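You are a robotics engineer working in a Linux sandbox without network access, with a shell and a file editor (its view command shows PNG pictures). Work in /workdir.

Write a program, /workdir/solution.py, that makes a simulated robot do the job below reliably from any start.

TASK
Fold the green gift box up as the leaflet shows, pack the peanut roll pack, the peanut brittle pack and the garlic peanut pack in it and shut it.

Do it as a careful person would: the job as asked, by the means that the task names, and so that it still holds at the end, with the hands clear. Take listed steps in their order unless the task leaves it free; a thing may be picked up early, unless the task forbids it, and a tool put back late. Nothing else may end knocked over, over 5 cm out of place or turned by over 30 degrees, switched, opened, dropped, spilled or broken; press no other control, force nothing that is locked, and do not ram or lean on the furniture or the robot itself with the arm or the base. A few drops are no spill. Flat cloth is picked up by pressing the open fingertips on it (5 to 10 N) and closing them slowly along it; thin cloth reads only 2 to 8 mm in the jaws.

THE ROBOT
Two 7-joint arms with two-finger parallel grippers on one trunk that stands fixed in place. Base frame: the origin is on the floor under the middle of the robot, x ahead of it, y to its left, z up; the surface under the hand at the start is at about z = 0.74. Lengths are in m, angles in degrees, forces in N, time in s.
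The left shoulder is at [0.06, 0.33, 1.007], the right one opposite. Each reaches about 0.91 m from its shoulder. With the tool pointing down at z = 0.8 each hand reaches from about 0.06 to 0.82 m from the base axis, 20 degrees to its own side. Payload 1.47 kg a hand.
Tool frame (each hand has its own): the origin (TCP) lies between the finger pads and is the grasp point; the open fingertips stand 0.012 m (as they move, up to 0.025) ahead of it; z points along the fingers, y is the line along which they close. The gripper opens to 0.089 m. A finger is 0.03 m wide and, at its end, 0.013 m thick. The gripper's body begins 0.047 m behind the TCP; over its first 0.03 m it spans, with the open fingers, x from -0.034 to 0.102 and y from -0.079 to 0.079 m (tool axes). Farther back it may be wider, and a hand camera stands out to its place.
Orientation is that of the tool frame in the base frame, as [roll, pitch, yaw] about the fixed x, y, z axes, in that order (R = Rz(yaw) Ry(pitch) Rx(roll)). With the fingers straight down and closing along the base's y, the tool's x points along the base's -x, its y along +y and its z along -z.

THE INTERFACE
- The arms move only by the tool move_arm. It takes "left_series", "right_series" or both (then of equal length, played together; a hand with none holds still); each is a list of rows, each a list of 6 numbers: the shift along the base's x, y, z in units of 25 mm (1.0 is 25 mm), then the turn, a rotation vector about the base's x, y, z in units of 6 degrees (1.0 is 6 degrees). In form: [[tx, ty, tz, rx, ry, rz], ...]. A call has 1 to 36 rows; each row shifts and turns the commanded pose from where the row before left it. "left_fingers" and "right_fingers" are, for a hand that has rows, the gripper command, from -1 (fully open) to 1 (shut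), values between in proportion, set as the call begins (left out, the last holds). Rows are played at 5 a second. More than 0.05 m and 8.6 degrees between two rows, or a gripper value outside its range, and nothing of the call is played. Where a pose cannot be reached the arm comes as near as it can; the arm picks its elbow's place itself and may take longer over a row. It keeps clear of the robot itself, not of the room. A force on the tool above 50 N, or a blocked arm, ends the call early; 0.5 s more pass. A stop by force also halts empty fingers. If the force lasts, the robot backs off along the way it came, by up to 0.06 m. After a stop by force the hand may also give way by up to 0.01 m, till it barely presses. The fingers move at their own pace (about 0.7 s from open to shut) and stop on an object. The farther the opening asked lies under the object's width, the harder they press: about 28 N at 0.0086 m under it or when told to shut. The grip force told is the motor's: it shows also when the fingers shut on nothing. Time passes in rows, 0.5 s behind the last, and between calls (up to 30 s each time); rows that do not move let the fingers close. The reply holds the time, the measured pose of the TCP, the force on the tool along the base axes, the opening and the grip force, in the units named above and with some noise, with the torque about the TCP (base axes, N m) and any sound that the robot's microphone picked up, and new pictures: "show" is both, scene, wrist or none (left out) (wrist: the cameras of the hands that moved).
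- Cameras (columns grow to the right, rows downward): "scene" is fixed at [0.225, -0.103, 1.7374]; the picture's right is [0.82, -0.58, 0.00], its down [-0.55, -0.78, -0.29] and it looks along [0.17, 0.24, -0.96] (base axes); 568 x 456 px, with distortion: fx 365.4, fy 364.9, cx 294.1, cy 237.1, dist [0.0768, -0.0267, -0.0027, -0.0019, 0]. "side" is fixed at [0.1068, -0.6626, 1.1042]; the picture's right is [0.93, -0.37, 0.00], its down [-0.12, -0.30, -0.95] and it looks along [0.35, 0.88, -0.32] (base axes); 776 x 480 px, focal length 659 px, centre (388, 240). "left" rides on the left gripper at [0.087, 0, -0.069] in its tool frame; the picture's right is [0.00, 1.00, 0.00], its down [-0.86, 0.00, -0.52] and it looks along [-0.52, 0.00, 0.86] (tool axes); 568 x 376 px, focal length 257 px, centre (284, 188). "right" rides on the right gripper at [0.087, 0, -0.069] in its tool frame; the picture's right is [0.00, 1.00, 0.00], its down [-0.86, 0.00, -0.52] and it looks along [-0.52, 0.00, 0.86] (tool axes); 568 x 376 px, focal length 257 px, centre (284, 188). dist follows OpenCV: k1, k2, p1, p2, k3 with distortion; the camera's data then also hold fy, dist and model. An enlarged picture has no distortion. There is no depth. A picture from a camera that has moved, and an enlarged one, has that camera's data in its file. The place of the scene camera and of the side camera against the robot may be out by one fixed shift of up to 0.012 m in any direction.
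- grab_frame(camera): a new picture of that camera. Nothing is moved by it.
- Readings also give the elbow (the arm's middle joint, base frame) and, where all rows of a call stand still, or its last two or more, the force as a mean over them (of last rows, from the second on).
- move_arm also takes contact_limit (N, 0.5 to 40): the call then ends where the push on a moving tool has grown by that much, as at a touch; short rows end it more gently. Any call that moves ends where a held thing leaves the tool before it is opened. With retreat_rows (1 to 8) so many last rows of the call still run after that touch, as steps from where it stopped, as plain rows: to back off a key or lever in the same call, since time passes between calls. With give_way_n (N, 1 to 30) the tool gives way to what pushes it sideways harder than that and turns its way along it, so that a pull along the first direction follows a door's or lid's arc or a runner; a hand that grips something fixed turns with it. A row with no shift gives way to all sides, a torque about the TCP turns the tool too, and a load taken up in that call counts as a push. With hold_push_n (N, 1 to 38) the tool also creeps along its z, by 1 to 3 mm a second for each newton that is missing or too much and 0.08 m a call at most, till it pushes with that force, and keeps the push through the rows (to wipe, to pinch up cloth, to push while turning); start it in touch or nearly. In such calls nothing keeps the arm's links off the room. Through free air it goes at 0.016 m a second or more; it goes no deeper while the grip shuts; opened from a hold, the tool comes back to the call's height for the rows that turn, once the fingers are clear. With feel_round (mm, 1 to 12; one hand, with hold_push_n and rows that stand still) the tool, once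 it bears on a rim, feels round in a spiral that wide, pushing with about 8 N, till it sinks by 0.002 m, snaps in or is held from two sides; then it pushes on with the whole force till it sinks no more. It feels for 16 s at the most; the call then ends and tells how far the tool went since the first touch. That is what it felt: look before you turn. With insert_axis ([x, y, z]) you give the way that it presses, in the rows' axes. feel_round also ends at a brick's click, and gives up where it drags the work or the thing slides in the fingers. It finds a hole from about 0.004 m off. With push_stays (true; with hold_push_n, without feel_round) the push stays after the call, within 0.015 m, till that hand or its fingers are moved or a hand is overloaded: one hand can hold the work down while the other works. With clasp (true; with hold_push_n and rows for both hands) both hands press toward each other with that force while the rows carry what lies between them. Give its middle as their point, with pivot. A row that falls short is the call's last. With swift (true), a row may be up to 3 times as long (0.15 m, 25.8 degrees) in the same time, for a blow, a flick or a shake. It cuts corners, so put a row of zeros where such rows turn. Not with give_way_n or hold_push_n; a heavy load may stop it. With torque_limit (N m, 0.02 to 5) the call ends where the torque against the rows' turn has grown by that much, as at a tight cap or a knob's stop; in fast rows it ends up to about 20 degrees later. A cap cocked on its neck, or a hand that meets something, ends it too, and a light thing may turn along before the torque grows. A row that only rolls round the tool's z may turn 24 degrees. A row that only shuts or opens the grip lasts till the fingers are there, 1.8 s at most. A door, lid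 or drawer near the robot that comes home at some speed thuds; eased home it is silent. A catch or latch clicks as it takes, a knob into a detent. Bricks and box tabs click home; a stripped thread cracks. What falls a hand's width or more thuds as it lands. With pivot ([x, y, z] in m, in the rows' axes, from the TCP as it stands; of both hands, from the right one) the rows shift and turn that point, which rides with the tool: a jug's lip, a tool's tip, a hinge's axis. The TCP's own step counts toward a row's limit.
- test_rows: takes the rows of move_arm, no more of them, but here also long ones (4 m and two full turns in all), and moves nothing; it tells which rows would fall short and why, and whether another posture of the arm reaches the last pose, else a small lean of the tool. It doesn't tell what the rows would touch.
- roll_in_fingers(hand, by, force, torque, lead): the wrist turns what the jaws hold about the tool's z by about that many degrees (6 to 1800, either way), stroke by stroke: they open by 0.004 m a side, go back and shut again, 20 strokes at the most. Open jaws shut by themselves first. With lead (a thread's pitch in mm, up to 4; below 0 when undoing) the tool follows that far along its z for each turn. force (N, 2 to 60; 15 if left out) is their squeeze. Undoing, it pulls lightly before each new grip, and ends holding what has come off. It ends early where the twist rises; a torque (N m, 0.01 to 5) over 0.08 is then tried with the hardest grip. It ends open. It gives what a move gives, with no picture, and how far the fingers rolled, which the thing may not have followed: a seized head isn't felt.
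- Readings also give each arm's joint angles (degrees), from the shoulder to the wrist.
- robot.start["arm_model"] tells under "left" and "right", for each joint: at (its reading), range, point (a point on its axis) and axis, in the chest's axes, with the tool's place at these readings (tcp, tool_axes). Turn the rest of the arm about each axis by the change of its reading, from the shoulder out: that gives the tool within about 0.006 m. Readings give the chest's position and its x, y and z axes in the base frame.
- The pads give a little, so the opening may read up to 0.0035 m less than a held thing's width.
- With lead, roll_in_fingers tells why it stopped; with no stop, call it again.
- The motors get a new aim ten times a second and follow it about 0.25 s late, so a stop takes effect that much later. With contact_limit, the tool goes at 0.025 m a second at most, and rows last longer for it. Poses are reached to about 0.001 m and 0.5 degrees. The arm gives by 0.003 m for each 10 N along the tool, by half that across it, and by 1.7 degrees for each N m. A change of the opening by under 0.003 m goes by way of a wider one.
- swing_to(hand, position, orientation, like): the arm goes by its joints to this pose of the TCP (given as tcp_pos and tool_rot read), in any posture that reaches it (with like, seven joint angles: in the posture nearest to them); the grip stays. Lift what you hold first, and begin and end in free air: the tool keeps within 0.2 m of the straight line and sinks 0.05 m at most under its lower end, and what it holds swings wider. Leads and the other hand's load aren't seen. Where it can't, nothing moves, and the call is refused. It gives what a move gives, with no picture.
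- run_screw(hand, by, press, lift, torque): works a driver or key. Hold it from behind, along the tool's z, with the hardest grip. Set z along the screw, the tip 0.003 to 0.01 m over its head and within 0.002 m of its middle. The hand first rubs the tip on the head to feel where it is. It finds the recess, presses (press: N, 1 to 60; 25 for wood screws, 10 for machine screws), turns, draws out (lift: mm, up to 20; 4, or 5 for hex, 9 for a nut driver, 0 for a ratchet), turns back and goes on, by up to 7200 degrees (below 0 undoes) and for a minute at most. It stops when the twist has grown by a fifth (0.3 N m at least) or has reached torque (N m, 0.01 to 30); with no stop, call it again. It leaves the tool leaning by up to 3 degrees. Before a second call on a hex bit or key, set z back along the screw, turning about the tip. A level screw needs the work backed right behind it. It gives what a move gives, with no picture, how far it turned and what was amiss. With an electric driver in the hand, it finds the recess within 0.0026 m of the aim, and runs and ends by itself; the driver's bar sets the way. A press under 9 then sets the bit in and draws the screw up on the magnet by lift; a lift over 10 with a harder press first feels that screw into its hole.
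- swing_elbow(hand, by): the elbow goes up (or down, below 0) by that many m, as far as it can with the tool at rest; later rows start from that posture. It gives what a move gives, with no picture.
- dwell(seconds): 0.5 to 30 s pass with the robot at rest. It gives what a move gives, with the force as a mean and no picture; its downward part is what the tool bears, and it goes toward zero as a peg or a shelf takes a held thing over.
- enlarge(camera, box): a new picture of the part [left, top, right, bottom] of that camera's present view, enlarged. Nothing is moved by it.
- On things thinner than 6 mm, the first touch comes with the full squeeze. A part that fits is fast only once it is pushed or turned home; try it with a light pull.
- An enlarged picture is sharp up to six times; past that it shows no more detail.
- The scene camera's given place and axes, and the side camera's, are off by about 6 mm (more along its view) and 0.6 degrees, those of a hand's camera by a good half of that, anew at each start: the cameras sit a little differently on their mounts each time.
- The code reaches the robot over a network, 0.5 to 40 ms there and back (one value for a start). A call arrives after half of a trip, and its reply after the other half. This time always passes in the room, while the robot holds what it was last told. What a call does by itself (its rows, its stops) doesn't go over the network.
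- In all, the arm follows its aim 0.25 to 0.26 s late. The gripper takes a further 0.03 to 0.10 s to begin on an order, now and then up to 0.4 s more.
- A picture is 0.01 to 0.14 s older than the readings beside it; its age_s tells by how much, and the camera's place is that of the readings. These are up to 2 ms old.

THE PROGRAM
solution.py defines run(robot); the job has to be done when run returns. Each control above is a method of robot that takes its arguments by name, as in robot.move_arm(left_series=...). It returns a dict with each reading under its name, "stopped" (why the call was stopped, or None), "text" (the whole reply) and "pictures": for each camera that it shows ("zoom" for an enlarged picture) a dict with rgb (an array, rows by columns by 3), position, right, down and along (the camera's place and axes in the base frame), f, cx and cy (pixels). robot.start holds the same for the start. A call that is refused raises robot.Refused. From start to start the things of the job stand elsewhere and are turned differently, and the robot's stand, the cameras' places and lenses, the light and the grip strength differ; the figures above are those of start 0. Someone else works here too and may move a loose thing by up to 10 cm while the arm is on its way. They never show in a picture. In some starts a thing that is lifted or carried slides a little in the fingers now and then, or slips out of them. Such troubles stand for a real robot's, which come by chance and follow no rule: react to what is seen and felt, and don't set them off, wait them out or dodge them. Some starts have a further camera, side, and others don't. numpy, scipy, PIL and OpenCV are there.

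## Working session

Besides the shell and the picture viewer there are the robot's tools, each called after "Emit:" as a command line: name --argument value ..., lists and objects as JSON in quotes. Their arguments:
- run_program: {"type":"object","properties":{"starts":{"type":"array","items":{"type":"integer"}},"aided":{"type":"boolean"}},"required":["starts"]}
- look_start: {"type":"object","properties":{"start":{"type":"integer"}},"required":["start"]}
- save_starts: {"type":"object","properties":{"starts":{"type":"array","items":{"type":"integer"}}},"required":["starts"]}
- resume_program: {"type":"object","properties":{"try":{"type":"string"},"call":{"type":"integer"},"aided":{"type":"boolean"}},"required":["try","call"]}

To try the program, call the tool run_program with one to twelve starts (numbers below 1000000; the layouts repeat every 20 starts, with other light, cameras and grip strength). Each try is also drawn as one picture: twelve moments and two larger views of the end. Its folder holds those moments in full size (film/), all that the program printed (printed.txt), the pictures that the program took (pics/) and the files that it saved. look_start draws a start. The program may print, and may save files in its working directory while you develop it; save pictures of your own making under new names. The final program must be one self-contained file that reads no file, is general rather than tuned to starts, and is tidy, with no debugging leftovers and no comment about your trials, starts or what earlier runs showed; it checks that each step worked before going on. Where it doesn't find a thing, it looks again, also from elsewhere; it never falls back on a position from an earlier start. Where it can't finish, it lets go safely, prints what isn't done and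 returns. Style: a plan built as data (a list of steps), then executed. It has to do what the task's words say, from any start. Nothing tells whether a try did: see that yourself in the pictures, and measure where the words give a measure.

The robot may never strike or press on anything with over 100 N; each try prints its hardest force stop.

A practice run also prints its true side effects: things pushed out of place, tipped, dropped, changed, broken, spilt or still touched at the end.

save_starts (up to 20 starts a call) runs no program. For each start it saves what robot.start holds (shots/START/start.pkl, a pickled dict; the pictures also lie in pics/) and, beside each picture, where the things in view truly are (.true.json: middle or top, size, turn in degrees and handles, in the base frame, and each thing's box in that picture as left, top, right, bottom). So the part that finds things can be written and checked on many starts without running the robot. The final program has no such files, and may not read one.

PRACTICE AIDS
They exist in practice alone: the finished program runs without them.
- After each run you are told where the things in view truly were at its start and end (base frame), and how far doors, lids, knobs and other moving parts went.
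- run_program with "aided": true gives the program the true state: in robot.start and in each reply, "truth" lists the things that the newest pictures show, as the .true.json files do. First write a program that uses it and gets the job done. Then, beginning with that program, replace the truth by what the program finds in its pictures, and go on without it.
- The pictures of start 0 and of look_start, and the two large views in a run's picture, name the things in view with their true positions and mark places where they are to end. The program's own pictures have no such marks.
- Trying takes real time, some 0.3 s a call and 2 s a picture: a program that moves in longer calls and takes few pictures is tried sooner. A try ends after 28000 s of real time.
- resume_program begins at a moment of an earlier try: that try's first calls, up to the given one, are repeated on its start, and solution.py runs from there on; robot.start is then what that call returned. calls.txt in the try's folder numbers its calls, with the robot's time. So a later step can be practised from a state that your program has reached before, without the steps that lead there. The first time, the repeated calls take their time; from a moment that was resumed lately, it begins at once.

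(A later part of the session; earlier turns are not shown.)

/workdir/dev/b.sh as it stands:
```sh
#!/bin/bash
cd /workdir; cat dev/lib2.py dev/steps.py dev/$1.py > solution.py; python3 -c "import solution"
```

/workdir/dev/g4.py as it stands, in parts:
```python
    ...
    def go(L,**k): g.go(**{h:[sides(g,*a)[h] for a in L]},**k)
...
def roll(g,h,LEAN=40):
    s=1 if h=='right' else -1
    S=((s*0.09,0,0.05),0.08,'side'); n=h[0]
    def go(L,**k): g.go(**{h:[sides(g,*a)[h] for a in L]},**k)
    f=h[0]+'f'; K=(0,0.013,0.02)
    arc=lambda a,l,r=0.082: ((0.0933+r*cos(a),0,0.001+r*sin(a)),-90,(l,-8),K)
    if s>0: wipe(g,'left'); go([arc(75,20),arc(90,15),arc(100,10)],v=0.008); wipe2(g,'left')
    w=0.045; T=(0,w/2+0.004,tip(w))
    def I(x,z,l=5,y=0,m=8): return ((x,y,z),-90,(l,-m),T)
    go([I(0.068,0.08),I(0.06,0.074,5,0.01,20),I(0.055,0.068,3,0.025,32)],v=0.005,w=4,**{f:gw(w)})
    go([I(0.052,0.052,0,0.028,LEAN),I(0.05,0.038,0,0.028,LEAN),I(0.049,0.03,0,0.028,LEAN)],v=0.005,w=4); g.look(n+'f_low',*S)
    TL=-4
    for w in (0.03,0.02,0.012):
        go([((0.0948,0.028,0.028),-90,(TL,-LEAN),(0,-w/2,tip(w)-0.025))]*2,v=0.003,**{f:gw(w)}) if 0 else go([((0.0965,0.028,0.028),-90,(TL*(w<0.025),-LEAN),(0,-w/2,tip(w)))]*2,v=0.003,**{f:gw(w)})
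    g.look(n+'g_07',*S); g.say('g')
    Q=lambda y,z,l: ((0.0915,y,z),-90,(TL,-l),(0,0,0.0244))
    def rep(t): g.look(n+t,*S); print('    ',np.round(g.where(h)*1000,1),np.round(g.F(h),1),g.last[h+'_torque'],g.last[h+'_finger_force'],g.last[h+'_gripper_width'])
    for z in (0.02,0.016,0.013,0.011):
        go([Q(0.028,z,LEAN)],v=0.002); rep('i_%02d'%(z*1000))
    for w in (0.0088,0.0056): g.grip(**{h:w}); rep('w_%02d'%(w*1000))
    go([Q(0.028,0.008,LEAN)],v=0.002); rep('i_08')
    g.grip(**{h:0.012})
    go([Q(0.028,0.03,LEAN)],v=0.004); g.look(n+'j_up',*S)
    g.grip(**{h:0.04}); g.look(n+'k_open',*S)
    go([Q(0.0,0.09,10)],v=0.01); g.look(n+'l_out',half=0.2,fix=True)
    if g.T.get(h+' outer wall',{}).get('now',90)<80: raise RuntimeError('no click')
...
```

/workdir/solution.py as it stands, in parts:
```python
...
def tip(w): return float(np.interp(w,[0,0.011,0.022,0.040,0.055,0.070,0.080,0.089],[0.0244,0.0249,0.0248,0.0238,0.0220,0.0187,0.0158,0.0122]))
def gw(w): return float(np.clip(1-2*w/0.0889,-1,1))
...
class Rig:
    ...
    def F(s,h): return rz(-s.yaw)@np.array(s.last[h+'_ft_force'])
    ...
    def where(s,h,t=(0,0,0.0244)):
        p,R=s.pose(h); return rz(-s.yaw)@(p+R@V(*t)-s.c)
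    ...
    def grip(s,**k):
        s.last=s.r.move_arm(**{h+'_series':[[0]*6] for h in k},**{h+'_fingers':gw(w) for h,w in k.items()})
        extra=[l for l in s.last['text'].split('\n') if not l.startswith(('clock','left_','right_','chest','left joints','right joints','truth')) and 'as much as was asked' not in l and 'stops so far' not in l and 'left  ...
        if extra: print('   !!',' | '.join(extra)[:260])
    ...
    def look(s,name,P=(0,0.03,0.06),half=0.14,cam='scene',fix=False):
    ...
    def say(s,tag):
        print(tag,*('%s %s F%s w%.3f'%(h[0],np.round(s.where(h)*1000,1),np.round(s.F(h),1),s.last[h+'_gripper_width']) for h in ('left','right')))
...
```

View /workdir/start0/pics/000_scene.png

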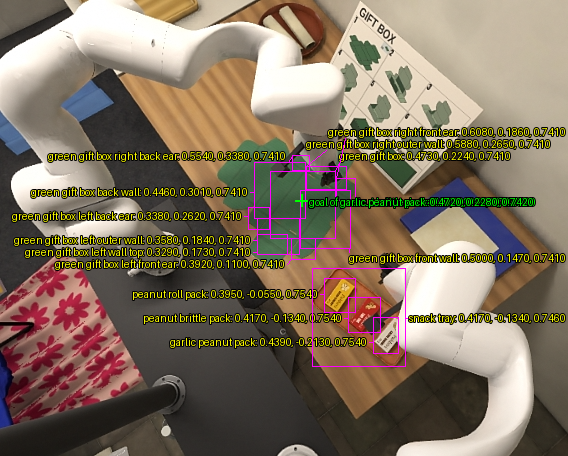

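```bash
cd /workdir; ls runs/039_start25 runs/041_start25 runs/038_start5 v; cat runs/039_start25/printed.txt; cat runs/041_start25/printed.txt; cat runs/038_start5/printed.txt | tail -40; python3 -c "
import json
d=json.load(open('shots/0/pics/000_scene.true.json')) if __import__('os').path.exists('shots/0/pics/000_scene.true.json') else None
print(json.dumps(d)[:6000])"
```

```text
runs/038_start5:
back.json
back.png
back1.json
back1.png
calls.txt
carry.json
carry.png
ears_left.json
ears_left.png
ears_right.json
ears_right.png
edgeR.json
edgeR.png
film
film.png
front.json
front.png
pics
printed.txt
rb_40.json
rb_40.png
rc_105.json
rc_105.png
solution.py
tuck.json
tuck.png
w0.json
w0.png
w1.json
w1.png

runs/039_start25:
calls.txt
film
film.png
pics
printed.txt
rf_low.json
rf_low.png
rg_07.json
rg_07.png
ri_06.json
ri_06.png
ri_09.json
ri_09.png
ri_12.json
ri_12.png
ri_15.json
ri_15.png
ri_18.json
ri_18.png
ri_21.json
ri_21.png
ri_24.json
ri_24.png
rj_up.json
rj_up.png
rk_open.json
rk_open.png
rl_out.json
rl_out.png
solution.py
start.json
start.png
w0.json
w0.png
w1.json
w1.png

runs/041_start25:
calls.txt
film
film.png
pics
printed.txt
rf_low.json
rf_low.png
rg_07.json
rg_07.png
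ri_08.json
ri_08.png
ri_11.json
ri_11.png
ri_13.json
ri_13.png
ri_16.json
ri_16.png
ri_20.json
ri_20.png
rj_up.json
rj_up.png
rk_open.json
rk_open.png
rl_out.json
rl_out.png
rw_05.json
rw_05.png
rw_08.json
rw_08.png
solution.py
start.json
start.png
w0.json
w0.png
w1.json
w1.png

v:
leaf.png
m.png
scenes0.png
scenes1.png
sides.png
top.png
 > start FW=74 LFE=88 RFE=87 RIW=36 ROW=40 RWT=2 | off -1.5 20.3 yaw -0.7 z 0 tilt 0 | F [-0.6  0.7 -0.2] [ 0.7 -0.6  0.3]
== fix done, call 2, c=(0.4523,0.1219),yaw=-89.70 [ -64   43   97  132  -49   65 -118] [ -52   51   78  139  -71   28 -104]
 > w0 FW=78 LFE=86 RFE=87 RIW=35 ROW=35 | off -8.7 0.1 yaw -1.3 z 0 tilt 0 | F [1.3 0.1 2.5] [ 0.3 -0.2  0. ]
 > w1 FW=92 LFE=86 RFE=89 RIW=46 ROW=87 RWT=5 | off -2.1 2.5 yaw 1.8 z 0 tilt 0 | F [-1.3 -0.6  8.8] [-0.3  0.1  0.6]
 > rf_low FW=92 LFE=86 RFE=90 RIW=127 ROW=90 RWT=10 | off 0.2 0.5 yaw 0.1 z 0 tilt 0 | F [-0.8 -1.1  9.3] [-0.3  0.7  0.2]
 > rg_07 FW=92 LFE=87 RFE=90 RIW=131 ROW=90 RWT=44 | off 0.7 -0.0 yaw -0.2 z 0 tilt 0 | F [-0.3 -1.2  9.1] [-1.6 -0.6 -0.2]
g l [-85.1  -1.4  50.6] F[-0.3 -1.2  9.1] w0.053 r [90.6 26.8 27.4] F[-1.6 -0.6 -0.2] w0.009
 > ri_24 FW=92 LFE=87 RFE=90 RIW=129 ROW=90 RWT=48 | off 0.7 0.3 yaw -0.1 z 0 tilt 0 | F [-0.1 -0.6  9.6] [ 0.8 -1.   3.8]
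    z 26.8 [ 0.8 -1.   3.8] [0.0, 0.01, -0.01] 2.5 0.0079
 > ri_21 FW=92 LFE=87 RFE=90 RIW=127 ROW=90 RWT=51 | off 0.7 0.3 yaw -0.1 z 0 tilt 0 | F [0.3 1.1 3.7] [ 1.  -0.2  3.2]
    z 22.7 [ 1.  -0.2  3.2] [-0.01, 0.03, 0.0] 1.7 0.0075
 > ri_18 FW=92 LFE=87 RFE=90 RIW=124 ROW=90 RWT=54 | off 0.2 0.5 yaw 0.1 z 0 tilt 0 | F [-0.7  1.   3.4] [ 4.1 -2.2 11.1]
    z 21.8 [ 4.1 -2.2 11.1] [-0.1, 0.25, 0.0] 1.9 0.0072
 > ri_15 FW=91 LFE=87 RFE=90 RIW=115 ROW=90 RWT=64 | off 0.2 0.5 yaw 0.1 z 0 tilt 0 | F [-0.4  0.8  1.9] [ 1.7 -0.4 13.1]
    z 21.1 [ 1.7 -0.4 13.1] [-0.13, 0.42, -0.1] 2.2 0.0072
 > ri_12 FW=91 LFE=87 RFE=90 RIW=105 ROW=90 RWT=74 | off 0.1 0.0 yaw 0.3 z 0 tilt 0 | F [-0.4  0.6  3.2] [ 4.  -2.2 17.2]
    z 20.1 [ 4.  -2.2 17.2] [-0.09, 0.49, -0.05] 3.2 0.0072
 > ri_09 FW=91 LFE=87 RFE=90 RIW=105 ROW=90 RWT=74 | off 0.0 0.0 yaw 0.3 z 0 tilt 0 | F [-0.2  0.6  3.6] [ 7.4 -2.5 23.7]
    z 19.8 [ 7.4 -2.5 23.7] [-0.16, 0.82, -0.03] 2.9 0.0079
 > ri_06 FW=91 LFE=87 RFE=90 RIW=105 ROW=90 RWT=74 | off -0.2 -0.2 yaw 0.4 z 0 tilt 0 | F [-1.6  0.4  3.4] [10.2 -5.7 28.7]
    z 19.2 [10.2 -5.7 28.7] [-0.06, 1.04, 0.05] 2.9 0.0079
 > rj_up FW=92 LFE=87 RFE=90 RIW=114 ROW=90 RWT=60 | off 0.7 -1.7 yaw -0.2 z 1 tilt 0 | F [-0.2  1.1  2.4] [-0.9 -0.8  0.2]
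 > rk_open FW=92 LFE=87 RFE=89 RIW=103 ROW=88 RWT=52 | off 0.8 -1.6 yaw -0.2 z 0 tilt 0 | F [0.2 1.  3.3] [-0.2  0.7  0.8]
 > rl_out FW=92 LFE=84 RFE=89 RIW=76 ROW=52 RWT=39 | off 3.4 -6.8 yaw -3.1 z 0 tilt 0 | F [-0.1  0.8  3.6] [0.7 0.2 0.2]
FAILED rollR no click [-119.4, -5.5, 135.7, 140.1, 6.6, 36.9, 101.5] [-15.4, 40.7, 70.7, 113.1, -56.3, 58.1, -98.9]
at l [-88.    0.9  51.8] F[-0.1  0.8  3.6] w0.052 r [86.3 12.  90.2] F[0.7 0.2 0.2] w0.040
 > start FW=74 LFE=88 RFE=87 RIW=36 ROW=40 RWT=2 | off -1.5 20.3 yaw -0.7 z 0 tilt 0 | F [-0.6  0.7 -0.2] [ 0.7 -0.6  0.3]
== fix done, call 2, c=(0.4523,0.1219),yaw=-89.70 [ -64   43   97  132  -49   65 -118] [ -52   51   78  139  -71   28 -104]
 > w0 FW=78 LFE=86 RFE=87 RIW=35 ROW=35 RWT=2 | off -8.5 0.4 yaw -1.1 z 0 tilt 0 | F [0.3 0.6 2.4] [ 0.3 -1.1  0.1]
 > w1 FW=92 LFE=86 RFE=89 RIW=46 ROW=88 RWT=5 | off -1.6 2.0 yaw 1.6 z 0 tilt 0 | F [-1.  -0.4  9.5] [ 1.1 -0.5  0.8]
 > rf_low FW=92 LFE=86 RFE=90 RIW=126 ROW=90 RWT=10 | off -0.0 0.2 yaw 0.0 z 0 tilt 0 | F [-1.2 -0.5 10.6] [-0.2  0.   0.1]
 > rg_07 FW=92 LFE=86 RFE=90 RIW=132 ROW=90 RWT=39 | off 1.0 -0.2 yaw -0.5 z 1 tilt 0 | F [-0.9 -1.3  9. ] [-2.5 -0.9 -0.6]
g l [-84.9  -1.1  51.2] F[-0.9 -1.3  9. ] w0.053 r [89.9 27.6 28.1] F[-2.5 -0.9 -0.6] w0.013
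 > ri_20 FW=92 LFE=86 RFE=90 RIW=129 ROW=90 RWT=45 | off 1.4 -0.1 yaw -0.3 z 0 tilt 0 | F [0.6 0.3 2.9] [ 1.2 -2.1  6.7]
     [91.  28.1 23. ] [ 1.2 -2.1  6.7] [0.07, 0.15, -0.01] 1.8 0.0122
 > ri_16 FW=92 LFE=86 RFE=90 RIW=128 ROW=90 RWT=46 | off 1.4 -0.1 yaw -0.3 z 0 tilt 0 | F [-0.5  1.   2.4] [ 3.2 -3.2 13.1]
     [90.9 27.8 22.1] [ 3.2 -3.2 13.1] [0.03, 0.4, 0.03] 2.2 0.0122
 > ri_13 FW=92 LFE=86 RFE=92 RIW=116 ROW=90 RWT=57 | off 1.4 -0.1 yaw -0.3 z 0 tilt 0 | F [0.1 1.7 2.4] [ 2.5 -1.8 16.9]
     [90.2 28.  21.4] [ 2.5 -1.8 16.9] [0.0, 0.59, -0.09] 3.7 0.0132
 > ri_11 FW=92 LFE=86 RFE=92 RIW=108 ROW=90 RWT=66 | off 1.1 -0.1 yaw -0.3 z 0 tilt 0 | F [-0.1  1.4  2.1] [ 3.2 -2.6 19.2]
     [90.  28.2 21. ] [ 3.2 -2.6 19.2] [-0.03, 0.53, -0.22] 4.5 0.0132
 > rw_08 FW=92 LFE=87 RFE=91 RIW=111 ROW=90 RWT=66 | off 0.5 -0.9 yaw 0.5 z 0 tilt 0 | F [-0.4  0.6  3. ] [ 4.5 -3.2 20.6]
     [90.8 28.5 20.5] [ 4.5 -3.2 20.6] [-0.07, 0.65, -0.24] 5.4 0.0108
 > rw_05 FW=92 LFE=87 RFE=90 RIW=113 ROW=90 RWT=67 | off 0.2 -1.1 yaw 0.7 z 0 tilt 0 | F [-0.8 -1.5  3.3] [ 3.9 -3.7 20.6]
     [91.5 28.7 20.4] [ 3.9 -3.7 20.6] [-0.12, 0.53, -0.54] 9.4 0.0088
 > ri_08 FW=92 LFE=87 RFE=90 RIW=113 ROW=90 RWT=67 | off 0.0 -1.1 yaw 0.7 z 0 tilt 0 | F [-0.4 -1.2  2.8] [ 6.9 -4.3 25.6]
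     [91.4 28.9 20.3] [ 6.9 -4.3 25.6] [-0.15, 0.77, -0.31] 9.7 0.0088
 > rj_up FW=92 LFE=87 RFE=90 RIW=118 ROW=90 RWT=56 | off 1.5 -1.5 yaw -0.1 z 1 tilt 1 | F [-0.7  0.   2.8] [-0.3 -0.4 -0.3]
 > rk_open FW=92 LFE=85 RFE=90 RIW=107 ROW=89 RWT=48 | off 1.5 -1.4 yaw -0.2 z 0 tilt 0 | F [ 1.  -0.8  3.6] [-1.5 -0.1 -0.2]
 > rl_out FW=92 LFE=83 RFE=89 RIW=78 ROW=52 RWT=37 | off 3.4 -4.4 yaw -2.1 z 0 tilt 0 | F [0.5 0.5 2.2] [-0.5 -0.1  0.8]
FAILED rollR no click [-120.1, -5.3, 136.5, 140.2, 6.3, 36.7, 101.7] [-11.3, 41.0, 69.2, 110.3, -56.6, 63.4, -98.1]
at l [-87.9   0.3  52. ] F[0.5 0.5 2.2] w0.052 r [87.4  7.4 90.4] F[-0.5 -0.1  0.8] w0.040
 > carry  | off 0.0 -0.0 yaw -0.1 z 0 tilt 0 | F [-0.8  0.1  0.5] [ 0.9  0.8 -0.2]
== carry done, call 13, c=(0.4400,0.1200),yaw=-90.08 [-123   31  125  133  -27   68 -132] [ -77   21  112  124  -22   66 -105]
   clasp d 7.2 f 13.6 n 2 [ 26.1 266.2   1.9] [  27.6 -110.8   -0. ]
 > front FW=76 | off -0.1 -0.8 yaw 0.1 z 0 tilt 0 | F [0.3 0.4 0.4] [-0.2 -0.4  0.3]
== front done, call 31, c=(0.4392,0.1201),yaw=-90.03 [   1   71   45   50  -45   71 -145] [ -79  -37  130  115   42   48 -153]
   clasp d 7.3 f 14.1 n 3 [ 25.2 266.7   3.6] [ 27.  -54.5   0. ]
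 > tuck FW=76 TF=58 | off 0.0 -6.8 yaw 1.0 z 0 tilt 0 | F [0. 0. 0.] [ 0.6 -0.7  0.3]
 > back1 BW=64 FW=75 TF=7 | off 0.6 1.2 yaw -0.5 z 0 tilt 0 | F [-0.5 -0.2 -1. ] [ 1.5 -1.6 13.8]
   reset ['left', 'right']
 > back  | off -0.4 -2.0 yaw 0.5 z 0 tilt 0 | F [ 0.3 -0.9  0.3] [ 0.3  0.3 -0.9]
== back done, call 79, c=(0.4316,0.1199),yaw=-89.04 [-118   38  122  134  -33   72 -127] [ -80   21  114  125  -22   66 -105]
   reset ['right']
 > ears_left LBE=73 LFE=74 | off 0.6 0.4 yaw 0.2 z 0 tilt 0 | F [ 0.7 -0.3  0.5] [-0.1 -0.5 -0.9]
== earsL done, call 104, c=(0.4320,0.1193),yaw=-88.85 [-103   58  118  132  -49   86 -113] [ -80   22  115  126  -22   66 -105]
 > ears_right LBE=73 LFE=74 RBE=72 RFE=74 | off 0.3 1.0 yaw 0.0 z 0 tilt 0 | F [ 0.4 -0.1  1. ] [-0.2  0.   0.2]
== earsR done, call 132, c=(0.4330,0.1191),yaw=-88.84 [-103   58  118  132  -48   86 -113] [-65  39 107 123 -39  75 -92]
   clasp d 6.6 f 12.0 n 2 [-210.2    0.6   -0.2] [210.6  -0.5  -0. ]
 > edgeR LBE=73 LFE=74 RBE=72 RFE=74 RIW=23 | off 1.8 0.6 yaw 0.2 z 0 tilt 0 | F [0.7 0.2 0.9] [ 0.1 -0.6 -0.1]
== edgeR done, call 150, c=(0.4337,0.1173),yaw=-88.66 [-106   41  109  142  -46   64  -56] [-46  24  75 134 -34  45 -37]
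 > w0 BW=74 FW=76 LBE=74 LFE=76 RIW=23 | off -0.2 0.1 yaw 0.0 z 0 tilt 0 | F [ 0.1 -0.4  5.3] [-0.1 -0.6  0.2]
 > rb_40 FW=77 LBE=88 LFE=94 RBE=72 RFE=74 RIW=47 ROW=12 RWT=11 | off -9.4 -0.2 yaw -0.5 z 0 tilt 0 | F [0.1 0.9 4.6] [ 0.7  0.2 -0.5]
 > rc_105 LBE=88 LFE=96 RBE=79 RFE=80 RIW=78 ROW=58 RWT=12 | off -9.5 -1.5 yaw -0.9 z 0 tilt 0 | F [0.  0.2 5.1] [0.5 0.4 0.3]
 > w1 LBE=90 LFE=95 RBE=87 RFE=89 RIW=79 ROW=57 RWT=11 | off -9.5 -1.5 yaw -0.9 z 0 tilt 0 | F [-0.4 -4.  12. ] [-0.2 -0.9  0.9]
   !! stopped in row 10 (right hand): the force on the tool passed its limit at 54 N (the readings are from after the stop); the commanded pose is now the measured one
FAILED rollR stopped in row 10 (right hand): the force on the tool passed its limit at 54 N (the readings are from after the stop); the commanded pose is now the measured one [-120.1, 0.2, 137.7, 145.2, -0.4, 33.8, 109.2] [-9.9, 45.9, 67.7, 112.1, -59.6, 60.7, -94.6]
at l [-85.    2.7  54. ] F[-1.   0.4  4.6] w0.049 r [76.5  2.3 51.2] F[-0.1  1.5 -0.5] w0.066
{"time_s": 0.0, "things": [{"name": "green gift box", "centre": [0.473, 0.224, 0.741], "size": [0.186, 0.107, 0.002], "yaw": 19.0, "tilt": 0, "foot_top_z": [0.74, 0.742], "box": [270, 171, 335, 238]}, {"name": "peanut roll pack", "centre": [0.395, -0.055, 0.754], "size": [0.084, 0.04, 0.02], "yaw": -162.0, "tilt": 0, "foot_top_z": [0.744, 0.764], "box": [324, 278, 355, 312]}, {"name": "green gift box inside", "top": [0.472, 0.228, 0.742], "size": [0.147, 0.081], "yaw": 19.0}, {"name": "peanut brittle pack", "centre": [0.417, -0.134, 0.754], "size": [0.084, 0.04, 0.02], "yaw": -165.0, "tilt": 0, "foot_top_z": [0.744, 0.764], "box": [348, 297, 380, 332]}, {"name": "garlic peanut pack", "centre": [0.439, -0.213, 0.754], "size": [0.084, 0.04, 0.02], "yaw": -168.0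, "tilt": 0, "foot_top_z": [0.744, 0.764], "box": [373, 317, 398, 353]}, {"name": "green gift box front wall", "centre": [0.5, 0.147, 0.741], "moves": "turns", "axis": [-0.94, -0.33, 0.0], "pivot": [0.491, 0.174, 0.741], "now": 0.0, "shut_open": [90.0, 0.0], "box": [300, 190, 350, 248]}, {"name": "green gift box back wall", "centre": [0.446, 0.301, 0.741], "moves": "turns", "axis": [0.94, 0.33, 0.0], "pivot": [0.455, 0.275, 0.741], "now": -0.0, "shut_open": [90.0, 0.0], "box": [254, 162, 305, 218]}, {"name": "green gift box right outer wall", "centre": [0.588, 0.265, 0.741], "moves": "turns", "axis": [0.33, -0.94, 0.0], "pivot": [0.561, 0.255, 0.741], "now": -0.0, "shut_open": [90.0, 0.0], "box": [306, 166, 346, 189]}, {"name": "green gift box right front ear", "centre": [0.608, 0.186, 0.741], "handles": [[0.623, 0.196, 0.741]], "moves": "turns", "axis": [0.33, -0.94, 0.0], "pivot": [0.586, 0.176, 0.741], "now": -0.0, "shut_open": [90.0, 0.0], "box": [336, 178, 355, 200]}, {"name": "green gift box left outer wall", "centre": [0.358, 0.184, 0.741], "moves": "turns", "axis": [-0.33, 0.94, 0.0], "pivot": [0.385, 0.193, 0.741], "now": -0.0, "shut_open": [90.0, 0.0], "box": [257, 218, 299, 254]}, {"name": "green gift box left front ear", "centre": [0.392, 0.11, 0.741], "handles": [[0.374, 0.108, 0.741]], "moves": "turns", "axis": [-0.33, 0.94, 0.0], "pivot": [0.415, 0.116, 0.741], "now": -0.0, "shut_open": [90.0, 0.0], "box": [291, 238, 315, 259]}, {"name": "green gift box right wall top", "centre": [0.617, 0.275, 0.741], "moves": "turns", "axis": [0.33, -0.94, 0.0], "pivot": [0.615, 0.274, 0.741], "now": 0.0, "shut_open": [90.0, 0.0]}, {"name": "green gift box right back ear", "centre": [0.554, 0.338, 0.741], "handles": [[0.572, 0.34, 0.741]], "moves": "turns", "axis": [0.33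, -0.94, 0.0], "pivot": [0.531, 0.332, 0.741], "now": 0.0, "shut_open": [90.0, 0.0], "box": [292, 155, 309, 170]}, {"name": "green gift box left back ear", "centre": [0.338, 0.262, 0.741], "handles": [[0.323, 0.252, 0.741]], "moves": "turns", "axis": [-0.33, 0.94, 0.0], "pivot": [0.36, 0.272, 0.741], "now": 0.0, "shut_open": [90.0, 0.0], "box": [248, 207, 269, 229]}, {"name": "snack tray", "centre": [0.417, -0.134, 0.746], "size": [0.13, 0.27, 0.012], "yaw": -164.0, "tilt": 0, "foot_top_z": [0.74, 0.752], "box": [312, 268, 405, 366]}, {"name": "green gift box left wall top", "centre": [0.329, 0.173, 0.741], "moves": "turns", "axis": [-0.33, 0.94, 0.0], "pivot": [0.331, 0.174, 0.741], "now": 0.0, "shut_open": [90.0, 0.0], "box": [257, 234, 287, 254]}]}
```

View /workdir/v/leaf.png

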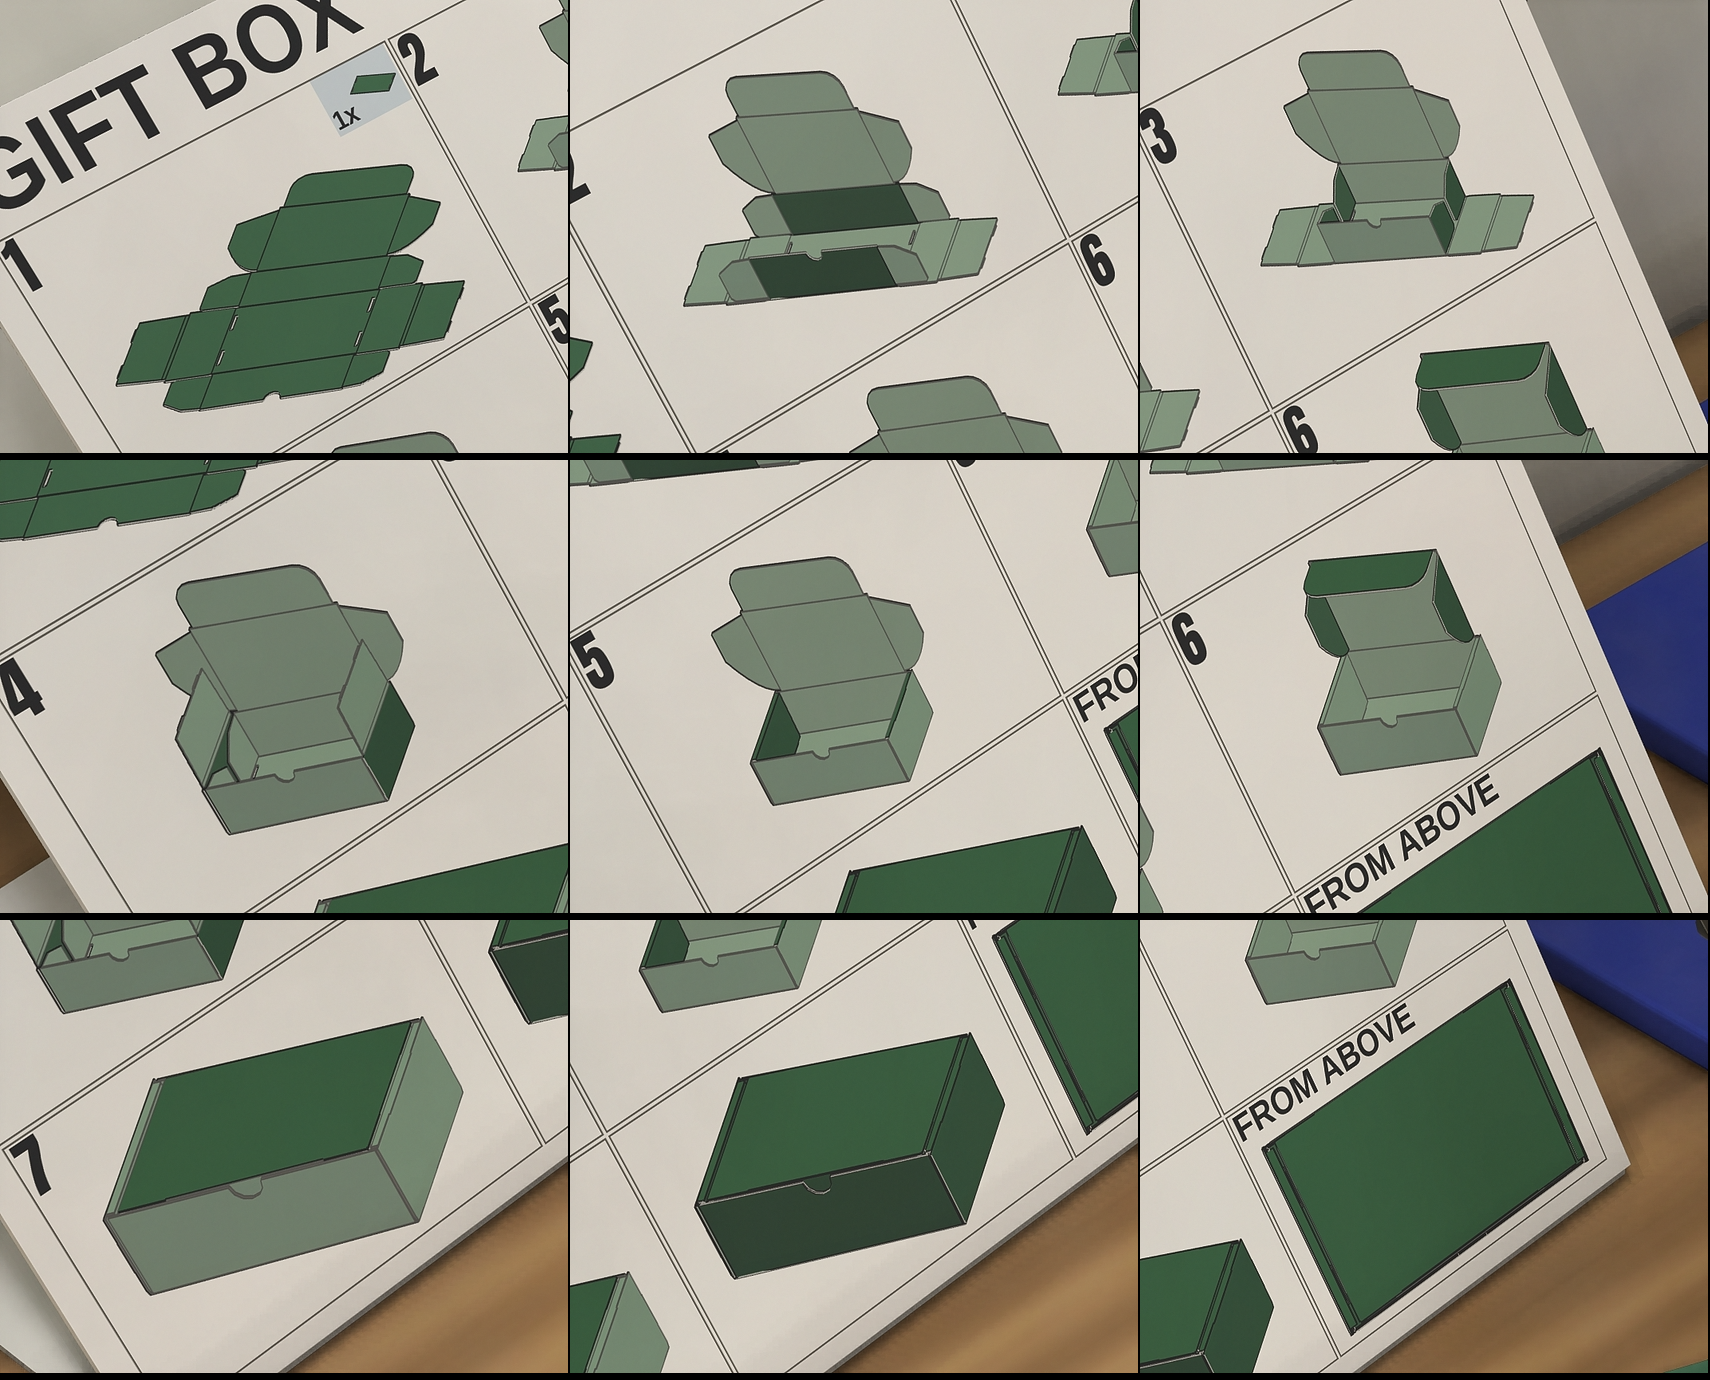

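```bash
cd /workdir; R=runs/039_start25; python3 dev/mont.py v/m.png 3 520 $R/w1.png $R/rf_low.png $R/rg_07.png $R/ri_12.png $R/rk_open.png $R/rl_out.png; cat dev/mont.py
```

```text
import sys,glob
from PIL import Image, ImageDraw
# mont.py out cols width files...
out,cols,w=sys.argv[1],int(sys.argv[2]),int(sys.argv[3]); fs=sys.argv[4:]
ims=[Image.open(f).convert('RGB') for f in fs]
ims=[i.resize((w,int(i.size[1]*w/i.size[0]))) for i in ims]
h=max(i.size[1] for i in ims)
W=Image.new('RGB',(w*cols,h*((len(ims)+cols-1)//cols)))
for k,(i,f) in enumerate(zip(ims,fs)):
    d=ImageDraw.Draw(i); t=f.split('/')[-1][:-4]; d.rectangle([0,0,7*len(t),12],fill='black'); d.text((2,0),t,fill='yellow'); W.paste(i,((k%cols)*w,(k//cols)*h))
W.save(out)
```

View /workdir/v/m.png

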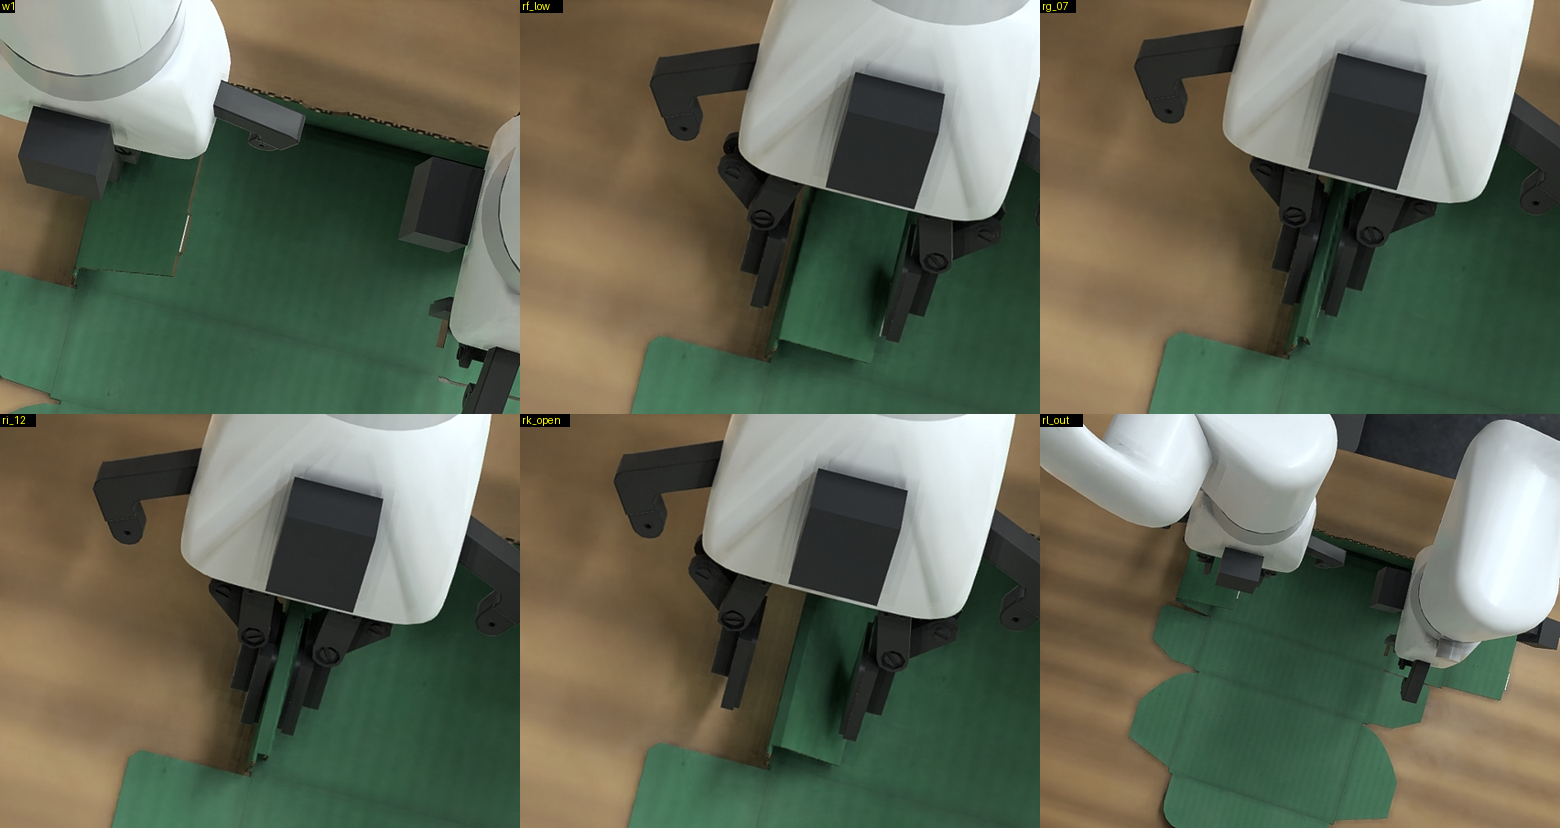

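```bash
cd /workdir; grep -n "for w in" -A8 runs/039_start25/solution.py | tail -22; python3 - <<'E'
s=open('dev/g4.py').read()
a=s.index("    TL=-4"); b=s.index("    g.grip(**{h:0.012})")
s=s[:a]+'''    TL=0
    for w in (0.03,0.02,0.0075):
        go([((0.0950,0.028,0.028),-90,(0,-LEAN),(0,-w/2,tip(w)))]*2,v=0.003,**{f:gw(w)})
    g.look(n+'g_07',*S); g.say('g')
    Q=lambda y,z,l,x=0.0912: ((x,y,z),-90,(TL,-l),(0,0,0.0244))
    def rep(t): g.look(n+t,*S); print('    ',np.round(g.where(h)*1000,1),np.round(g.F(h),1),g.last[h+'_torque'],g.last[h+'_finger_force'],g.last[h+'_gripper_width'])
    for z in (0.015,0.011):
        go([Q(0.028,z,LEAN)],v=0.002); rep('i_%02d'%(z*1000))
    for w in (0.0044,): g.grip(**{h:w}); rep('w_%02d'%(w*1000))
    for z in (0.007,0.003,0.000):
        go([Q(0.028,z,LEAN)],v=0.002); rep('i_%02d'%(z*1000))
    for x in (0.094,0.097,0.091,0.087,0.091):
        go([Q(0.028,0.001,LEAN,x)],v=0.002); rep('x_%02d'%(x*1000))
    for w in (0.0008,0.0075): g.grip(**{h:w}); rep('w_%02d'%(w*1000))
'''+s[b:]
open('dev/g5.py','w').write(s)
E
dev/b.sh g5
```

```text
273:    for w in (0.073,0.066,0.059,0.052):
274-        g.grip(**{h:w})
275-    g.look('w1',(0,0,0.04),0.1,'side',fix=True)
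276-def edgeR(g):
277-    P=lambda x,z,l=-2: ((x,0,z),-180,(l,0),E)
278-    R=lambda *a: sides(g,*P(*a))['right']; L=lambda *a: sides(g,*P(*a))['left']
279-    both(g,[P(0.224,0.1),P(0.224,0.01)]); g.trim('left','right'); both(g,[P(0.224,-0.001)],v=0.003)
280-    d=clasp(g,lambda d: sides(g,*P(0.211-d,-0.001)),0,13)
281-    A=lift(lambda r,z,a: R(0.155+r,z,a),0.056,d)
--
320:    for w in (0.03,0.018,0.008):
321-        go([((0.0948,0.028,0.028),-90,(0,-LEAN),(0,-max(w,0.007)/2,tip(w)))]*2,v=0.003,**{f:gw(w)})
322-    g.look(n+'g_07',*S); g.say('g')
323-    Q=lambda y,z,l: ((0.091,y,z),-90,(0,-l),(0,0,0.0244))
324-    for z in (0.024,0.021,0.018,0.015,0.012,0.009,0.006):
325-        go([Q(0.028,z,LEAN)],v=0.002); g.look(n+'i_%02d'%(z*1000),*S); print('    z %.1f'%(g.where(h)[2]*1000),np.round(g.F(h),1),g.last[h+'_torque'],g.last[h+'_finger_force'],g.last[h+'_gripper_width'])
326-        if g.F(h)[2]>32: break
327-    g.grip(**{h:0.012})
328-    go([Q(0.028,0.03,LEAN)],v=0.004); g.look(n+'j_up',*S)
```

Emit:
resume_program --try "038_start25" --call 166 --aided true

```text
start 25: the program ran to its end; ended at 338 s after 60 calls; force stops 0; side effects: gb left front ear is still touched; picture: runs/042_start25/film.png
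truly, at the start (base frame, m): green gift box middle [0.468, 0.118, 0.741], turned -73.0 degrees; peanut roll pack middle [0.457, -0.369, 0.754], turned -22.0 degrees; green gift box inside top [0.472, 0.119, 0.742], turned -73.0 degrees; peanut brittle pack middle [0.491, -0.294, 0.754], turned -25.0 degrees; garlic peanut pack middle [0.524, -0.219, 0.754], turned -28.0 degrees; green gift box right outer wall middle [0.503, 0.001, 0.741], turned to -0.0 degrees (shut 90.0, open 0.0); green gift box front wall middle [0.39, 0.095, 0.741], turned to 0.0 degrees (shut 90.0, open 0.0); green gift box right front ear middle [0.423, -0.014, 0.741], turned to -0.0 degrees (shut 90.0, open 0.0); green gift box right wall top middle [0.511, -0.028, 0.741], turned to 0.0 degrees (shut 90.0, open 0.0); green gift box back wall middle [0.547, 0.141, 0.741], turned to -0.0 degrees (shut 90.0, open 0.0); green gift box right back ear middle [0.577, 0.031, 0.741], turned to 0.0 degrees (shut 90.0, open 0.0); snack tray middle [0.491, -0.294, 0.746], turned -24.0 degrees; green gift box right inner wall middle [0.52, -0.057, 0.741], turned to 0.0 degrees (shut 90.0, open 0.0); green gift box left front ear middle [0.358, 0.205, 0.741], turned to -0.0 degrees (shut 90.0, open 0.0); green gift box left outer wall middle [0.433, 0.235, 0.741], turned to -0.0 degrees (shut 90.0, open 0.0); green gift box lid middle [0.624, 0.164, 0.741], turned to -0.0 degrees (shut 90.0, open 0.0)
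truly, at the end (base frame, m): green gift box middle [0.454, 0.133, 0.741], turned -88.0 degrees; peanut roll pack middle [0.457, -0.369, 0.754], turned -22.0 degrees; green gift box inside top [0.458, 0.133, 0.742], turned -88.0 degrees; peanut brittle pack middle [0.491, -0.294, 0.754], turned -25.0 degrees; garlic peanut pack middle [0.524, -0.219, 0.754], turned -28.0 degrees; green gift box right wall top middle [0.458, 0.042, 0.798], turned to 93.1 degrees (shut 90.0, open 0.0); green gift box left front ear middle [0.422, 0.223, 0.767], turned to 90.6 degrees (shut 90.0, open 0.0); green gift box left outer wall middle [0.45, 0.255, 0.741], turned to 0.6 degrees (shut 90.0, open 0.0); green gift box right outer wall middle [0.458, 0.04, 0.77], turned to 89.5 degrees (shut 90.0, open 0.0); green gift box right inner wall middle [0.458, 0.045, 0.77], turned to 86.4 degrees (shut 90.0, open 0.0); green gift box right front ear middle [0.428, 0.041, 0.768], turned to 89.5 degrees (shut 90.0, open 0.0); green gift box left wall top middle [0.449, 0.286, 0.742], turned to -0.3 degrees (shut 90.0, open 0.0); green gift box front wall middle [0.402, 0.131, 0.769], turned to 91.4 degrees (shut 90.0, open 0.0); green gift box left back ear middle [0.53, 0.25, 0.741], turned to 0.3 degrees (shut 90.0, open 0.0); green gift box left inner wall middle [0.448, 0.316, 0.742], turned to -0.3 degrees (shut 90.0, open 0.0); green gift box back wall middle [0.536, 0.136, 0.741], turned to 0.0 degrees (shut 90.0, open 0.0)
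truly, parts that move: green gift box right outer wall turns from 90 (shut) to 0 (open) degrees: -0 at the start, -0 to 90.5 on the way, 89.5 at the end; green gift box front wall turns from 90 (shut) to 0 (open) degrees: 0 at the start, 0 to 92.1 on the way, 91.4 at the end; green gift box right front ear turns from 90 (shut) to 0 (open) degrees: -0 at the start, -0 to 90.1 on the way, 89.5 at the end; green gift box right wall top turns from 90 (shut) to 0 (open) degrees: 0 at the start, 0 to 94.1 on the way, 93.1 at the end; green gift box back wall turns from 90 (shut) to 0 (open) degrees: -0 at the start, -0.2 to -0 on the way, 0 at the end; green gift box right back ear turns from 90 (shut) to 0 (open) degrees: 0 at the start, 0 to 0.1 on the way, 0.1 at the end; green gift box right inner wall turns from 90 (shut) to 0 (open) degrees: 0 at the start, 0 to 140.9 on the way, 86.4 at the end; green gift box left front ear turns from 90 (shut) to 0 (open) degrees: -0 at the start, -0 to 92.3 on the way, 90.6 at the end
6 -4.2 16. ] [-0.19, 0.2, -0.24] 6.0 0.0067
 > ri_07 FW=91 LFE=90 RFE=90 RIW=107 ROW=90 RWT=74 | off -0.8 -0.8 yaw 0.9 z 0 tilt 0 | F [-0.6 -0.2  2.4] [ 6.5 -4.5 25.5]
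     [89.7 28.9 19.8] [ 6.5 -4.5 25.5] [-0.18, 0.58, 0.02] 5.6 0.0067
 > ri_03 FW=91 LFE=90 RFE=90 RIW=106 ROW=90 RWT=74 | off -1.0 -0.8 yaw 0.8 z 0 tilt 0 | F [-0.4  1.1  2.9] [ 9.7 -6.  31.8]
     [89.4 28.8 19.4] [ 9.7 -6.  31.8] [-0.16, 0.86, 0.11] 5.5 0.0064
   !! heard: click, click
 > ri_00 FW=91 LFE=90 RFE=90 RIW=90 ROW=90 RWT=90 | off -1.2 -0.7 yaw 1.0 z 0 tilt 0 | F [-1.3  0.8  1.8] [ 8.1 -6.8 35.4]
     [89.  29.  18.1] [ 8.1 -6.8 35.4] [-0.43, 0.95, -0.13] 6.1 0.0064
 > rx_94 FW=91 LFE=90 RFE=90 RIW=90 ROW=90 RWT=91 | off -1.3 -0.8 yaw 1.1 z 0 tilt 0 | F [ 1.  -0.2  3.2] [ 5.  -3.6 33.4]
     [89.1 29.  17.8] [ 5.  -3.6 33.4] [-0.29, 1.46, -0.2] 6.3 0.0065
 > rx_97 FW=91 LFE=90 RFE=90 RIW=89 ROW=90 RWT=92 | off -1.3 -0.8 yaw 1.1 z 0 tilt 0 | F [-0.7  0.1  3.3] [-1.6 -0.2 30.2]
     [89.1 29.1 17.7] [-1.6 -0.2 30.2] [-0.35, 1.65, -0.21] 6.0 0.0065
 > rx_91 FW=91 LFE=90 RFE=90 RIW=89 ROW=90 RWT=92 | off -1.4 -0.8 yaw 1.2 z 0 tilt 0 | F [-0.4 -0.1  3.3] [ 7.6 -5.5 35. ]
     [88.7 29.1 17.6] [ 7.6 -5.5 35. ] [-0.41, 1.39, -0.26] 6.5 0.0065
 > rx_87 FW=91 LFE=91 RFE=90 RIW=88 ROW=90 RWT=92 | off -1.9 -0.9 yaw 1.3 z 0 tilt 0 | F [-0.8 -0.5  3. ] [12.  -5.6 34. ]
     [88.2 29.2 17.7] [12.  -5.6 34. ] [-0.33, 0.91, 0.08] 6.5 0.0065
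 > rx_91 FW=91 LFE=92 RFE=90 RIW=88 ROW=90 RWT=93 | off -2.1 -1.1 yaw 1.4 z 0 tilt 0 | F [-0.1 -1.6  3.4] [ 7.8 -2.5 31.8]
     [87.8 29.4 17.6] [ 7.8 -2.5 31.8] [-0.27, 1.66, 0.54] 6.9 0.0073
 > rw_00 FW=91 LFE=92 RFE=90 RIW=87 ROW=90 RWT=94 | off -2.4 -0.8 yaw 1.5 z 0 tilt 0 | F [-0.6  0.   2.7] [ 5.1 -3.8 29.3]
     [88.1 29.4 17.5] [ 5.1 -3.8 29.3] [-0.26, 0.45, 0.21] 23.1 0.0066
 > rw_07 FW=91 LFE=92 RFE=90 RIW=86 ROW=90 RWT=94 | off -2.3 -0.4 yaw 1.4 z 0 tilt 0 | F [-0.7 -1.3  3.5] [ 0.9 -0.5  2.5]
     [87.8 29.5 18.2] [ 0.9 -0.5  2.5] [-0.01, 0.09, 0.0] 0.4 0.007
 > rj_up FW=91 LFE=91 RFE=90 RIW=86 ROW=90 RWT=93 | off -0.7 -1.3 yaw 0.8 z 0 tilt 0 | F [ 0.2 -0.5  2.4] [ 0.5 -1.1  0.1]
 > rk_open FW=91 LFE=91 RFE=90 RIW=86 ROW=90 RWT=93 | off -0.7 -1.3 yaw 0.8 z 0 tilt 0 | F [0.4 0.9 2.4] [-0.2 -0.2 -0.3]
 > rl_out FW=91 LFE=91 RFE=90 RIW=86 ROW=90 RWT=93 | off -0.7 -1.3 yaw 0.8 z 0 tilt 0 | F [-0.  -0.7  3.6] [-0.1 -0.2  0. ]
== rollR done, call 60, c=(0.4544,0.1330),yaw=-87.82 [-121   -5  137  140    6   37  102] [ -16   40   71  114  -56   58 -100]
```

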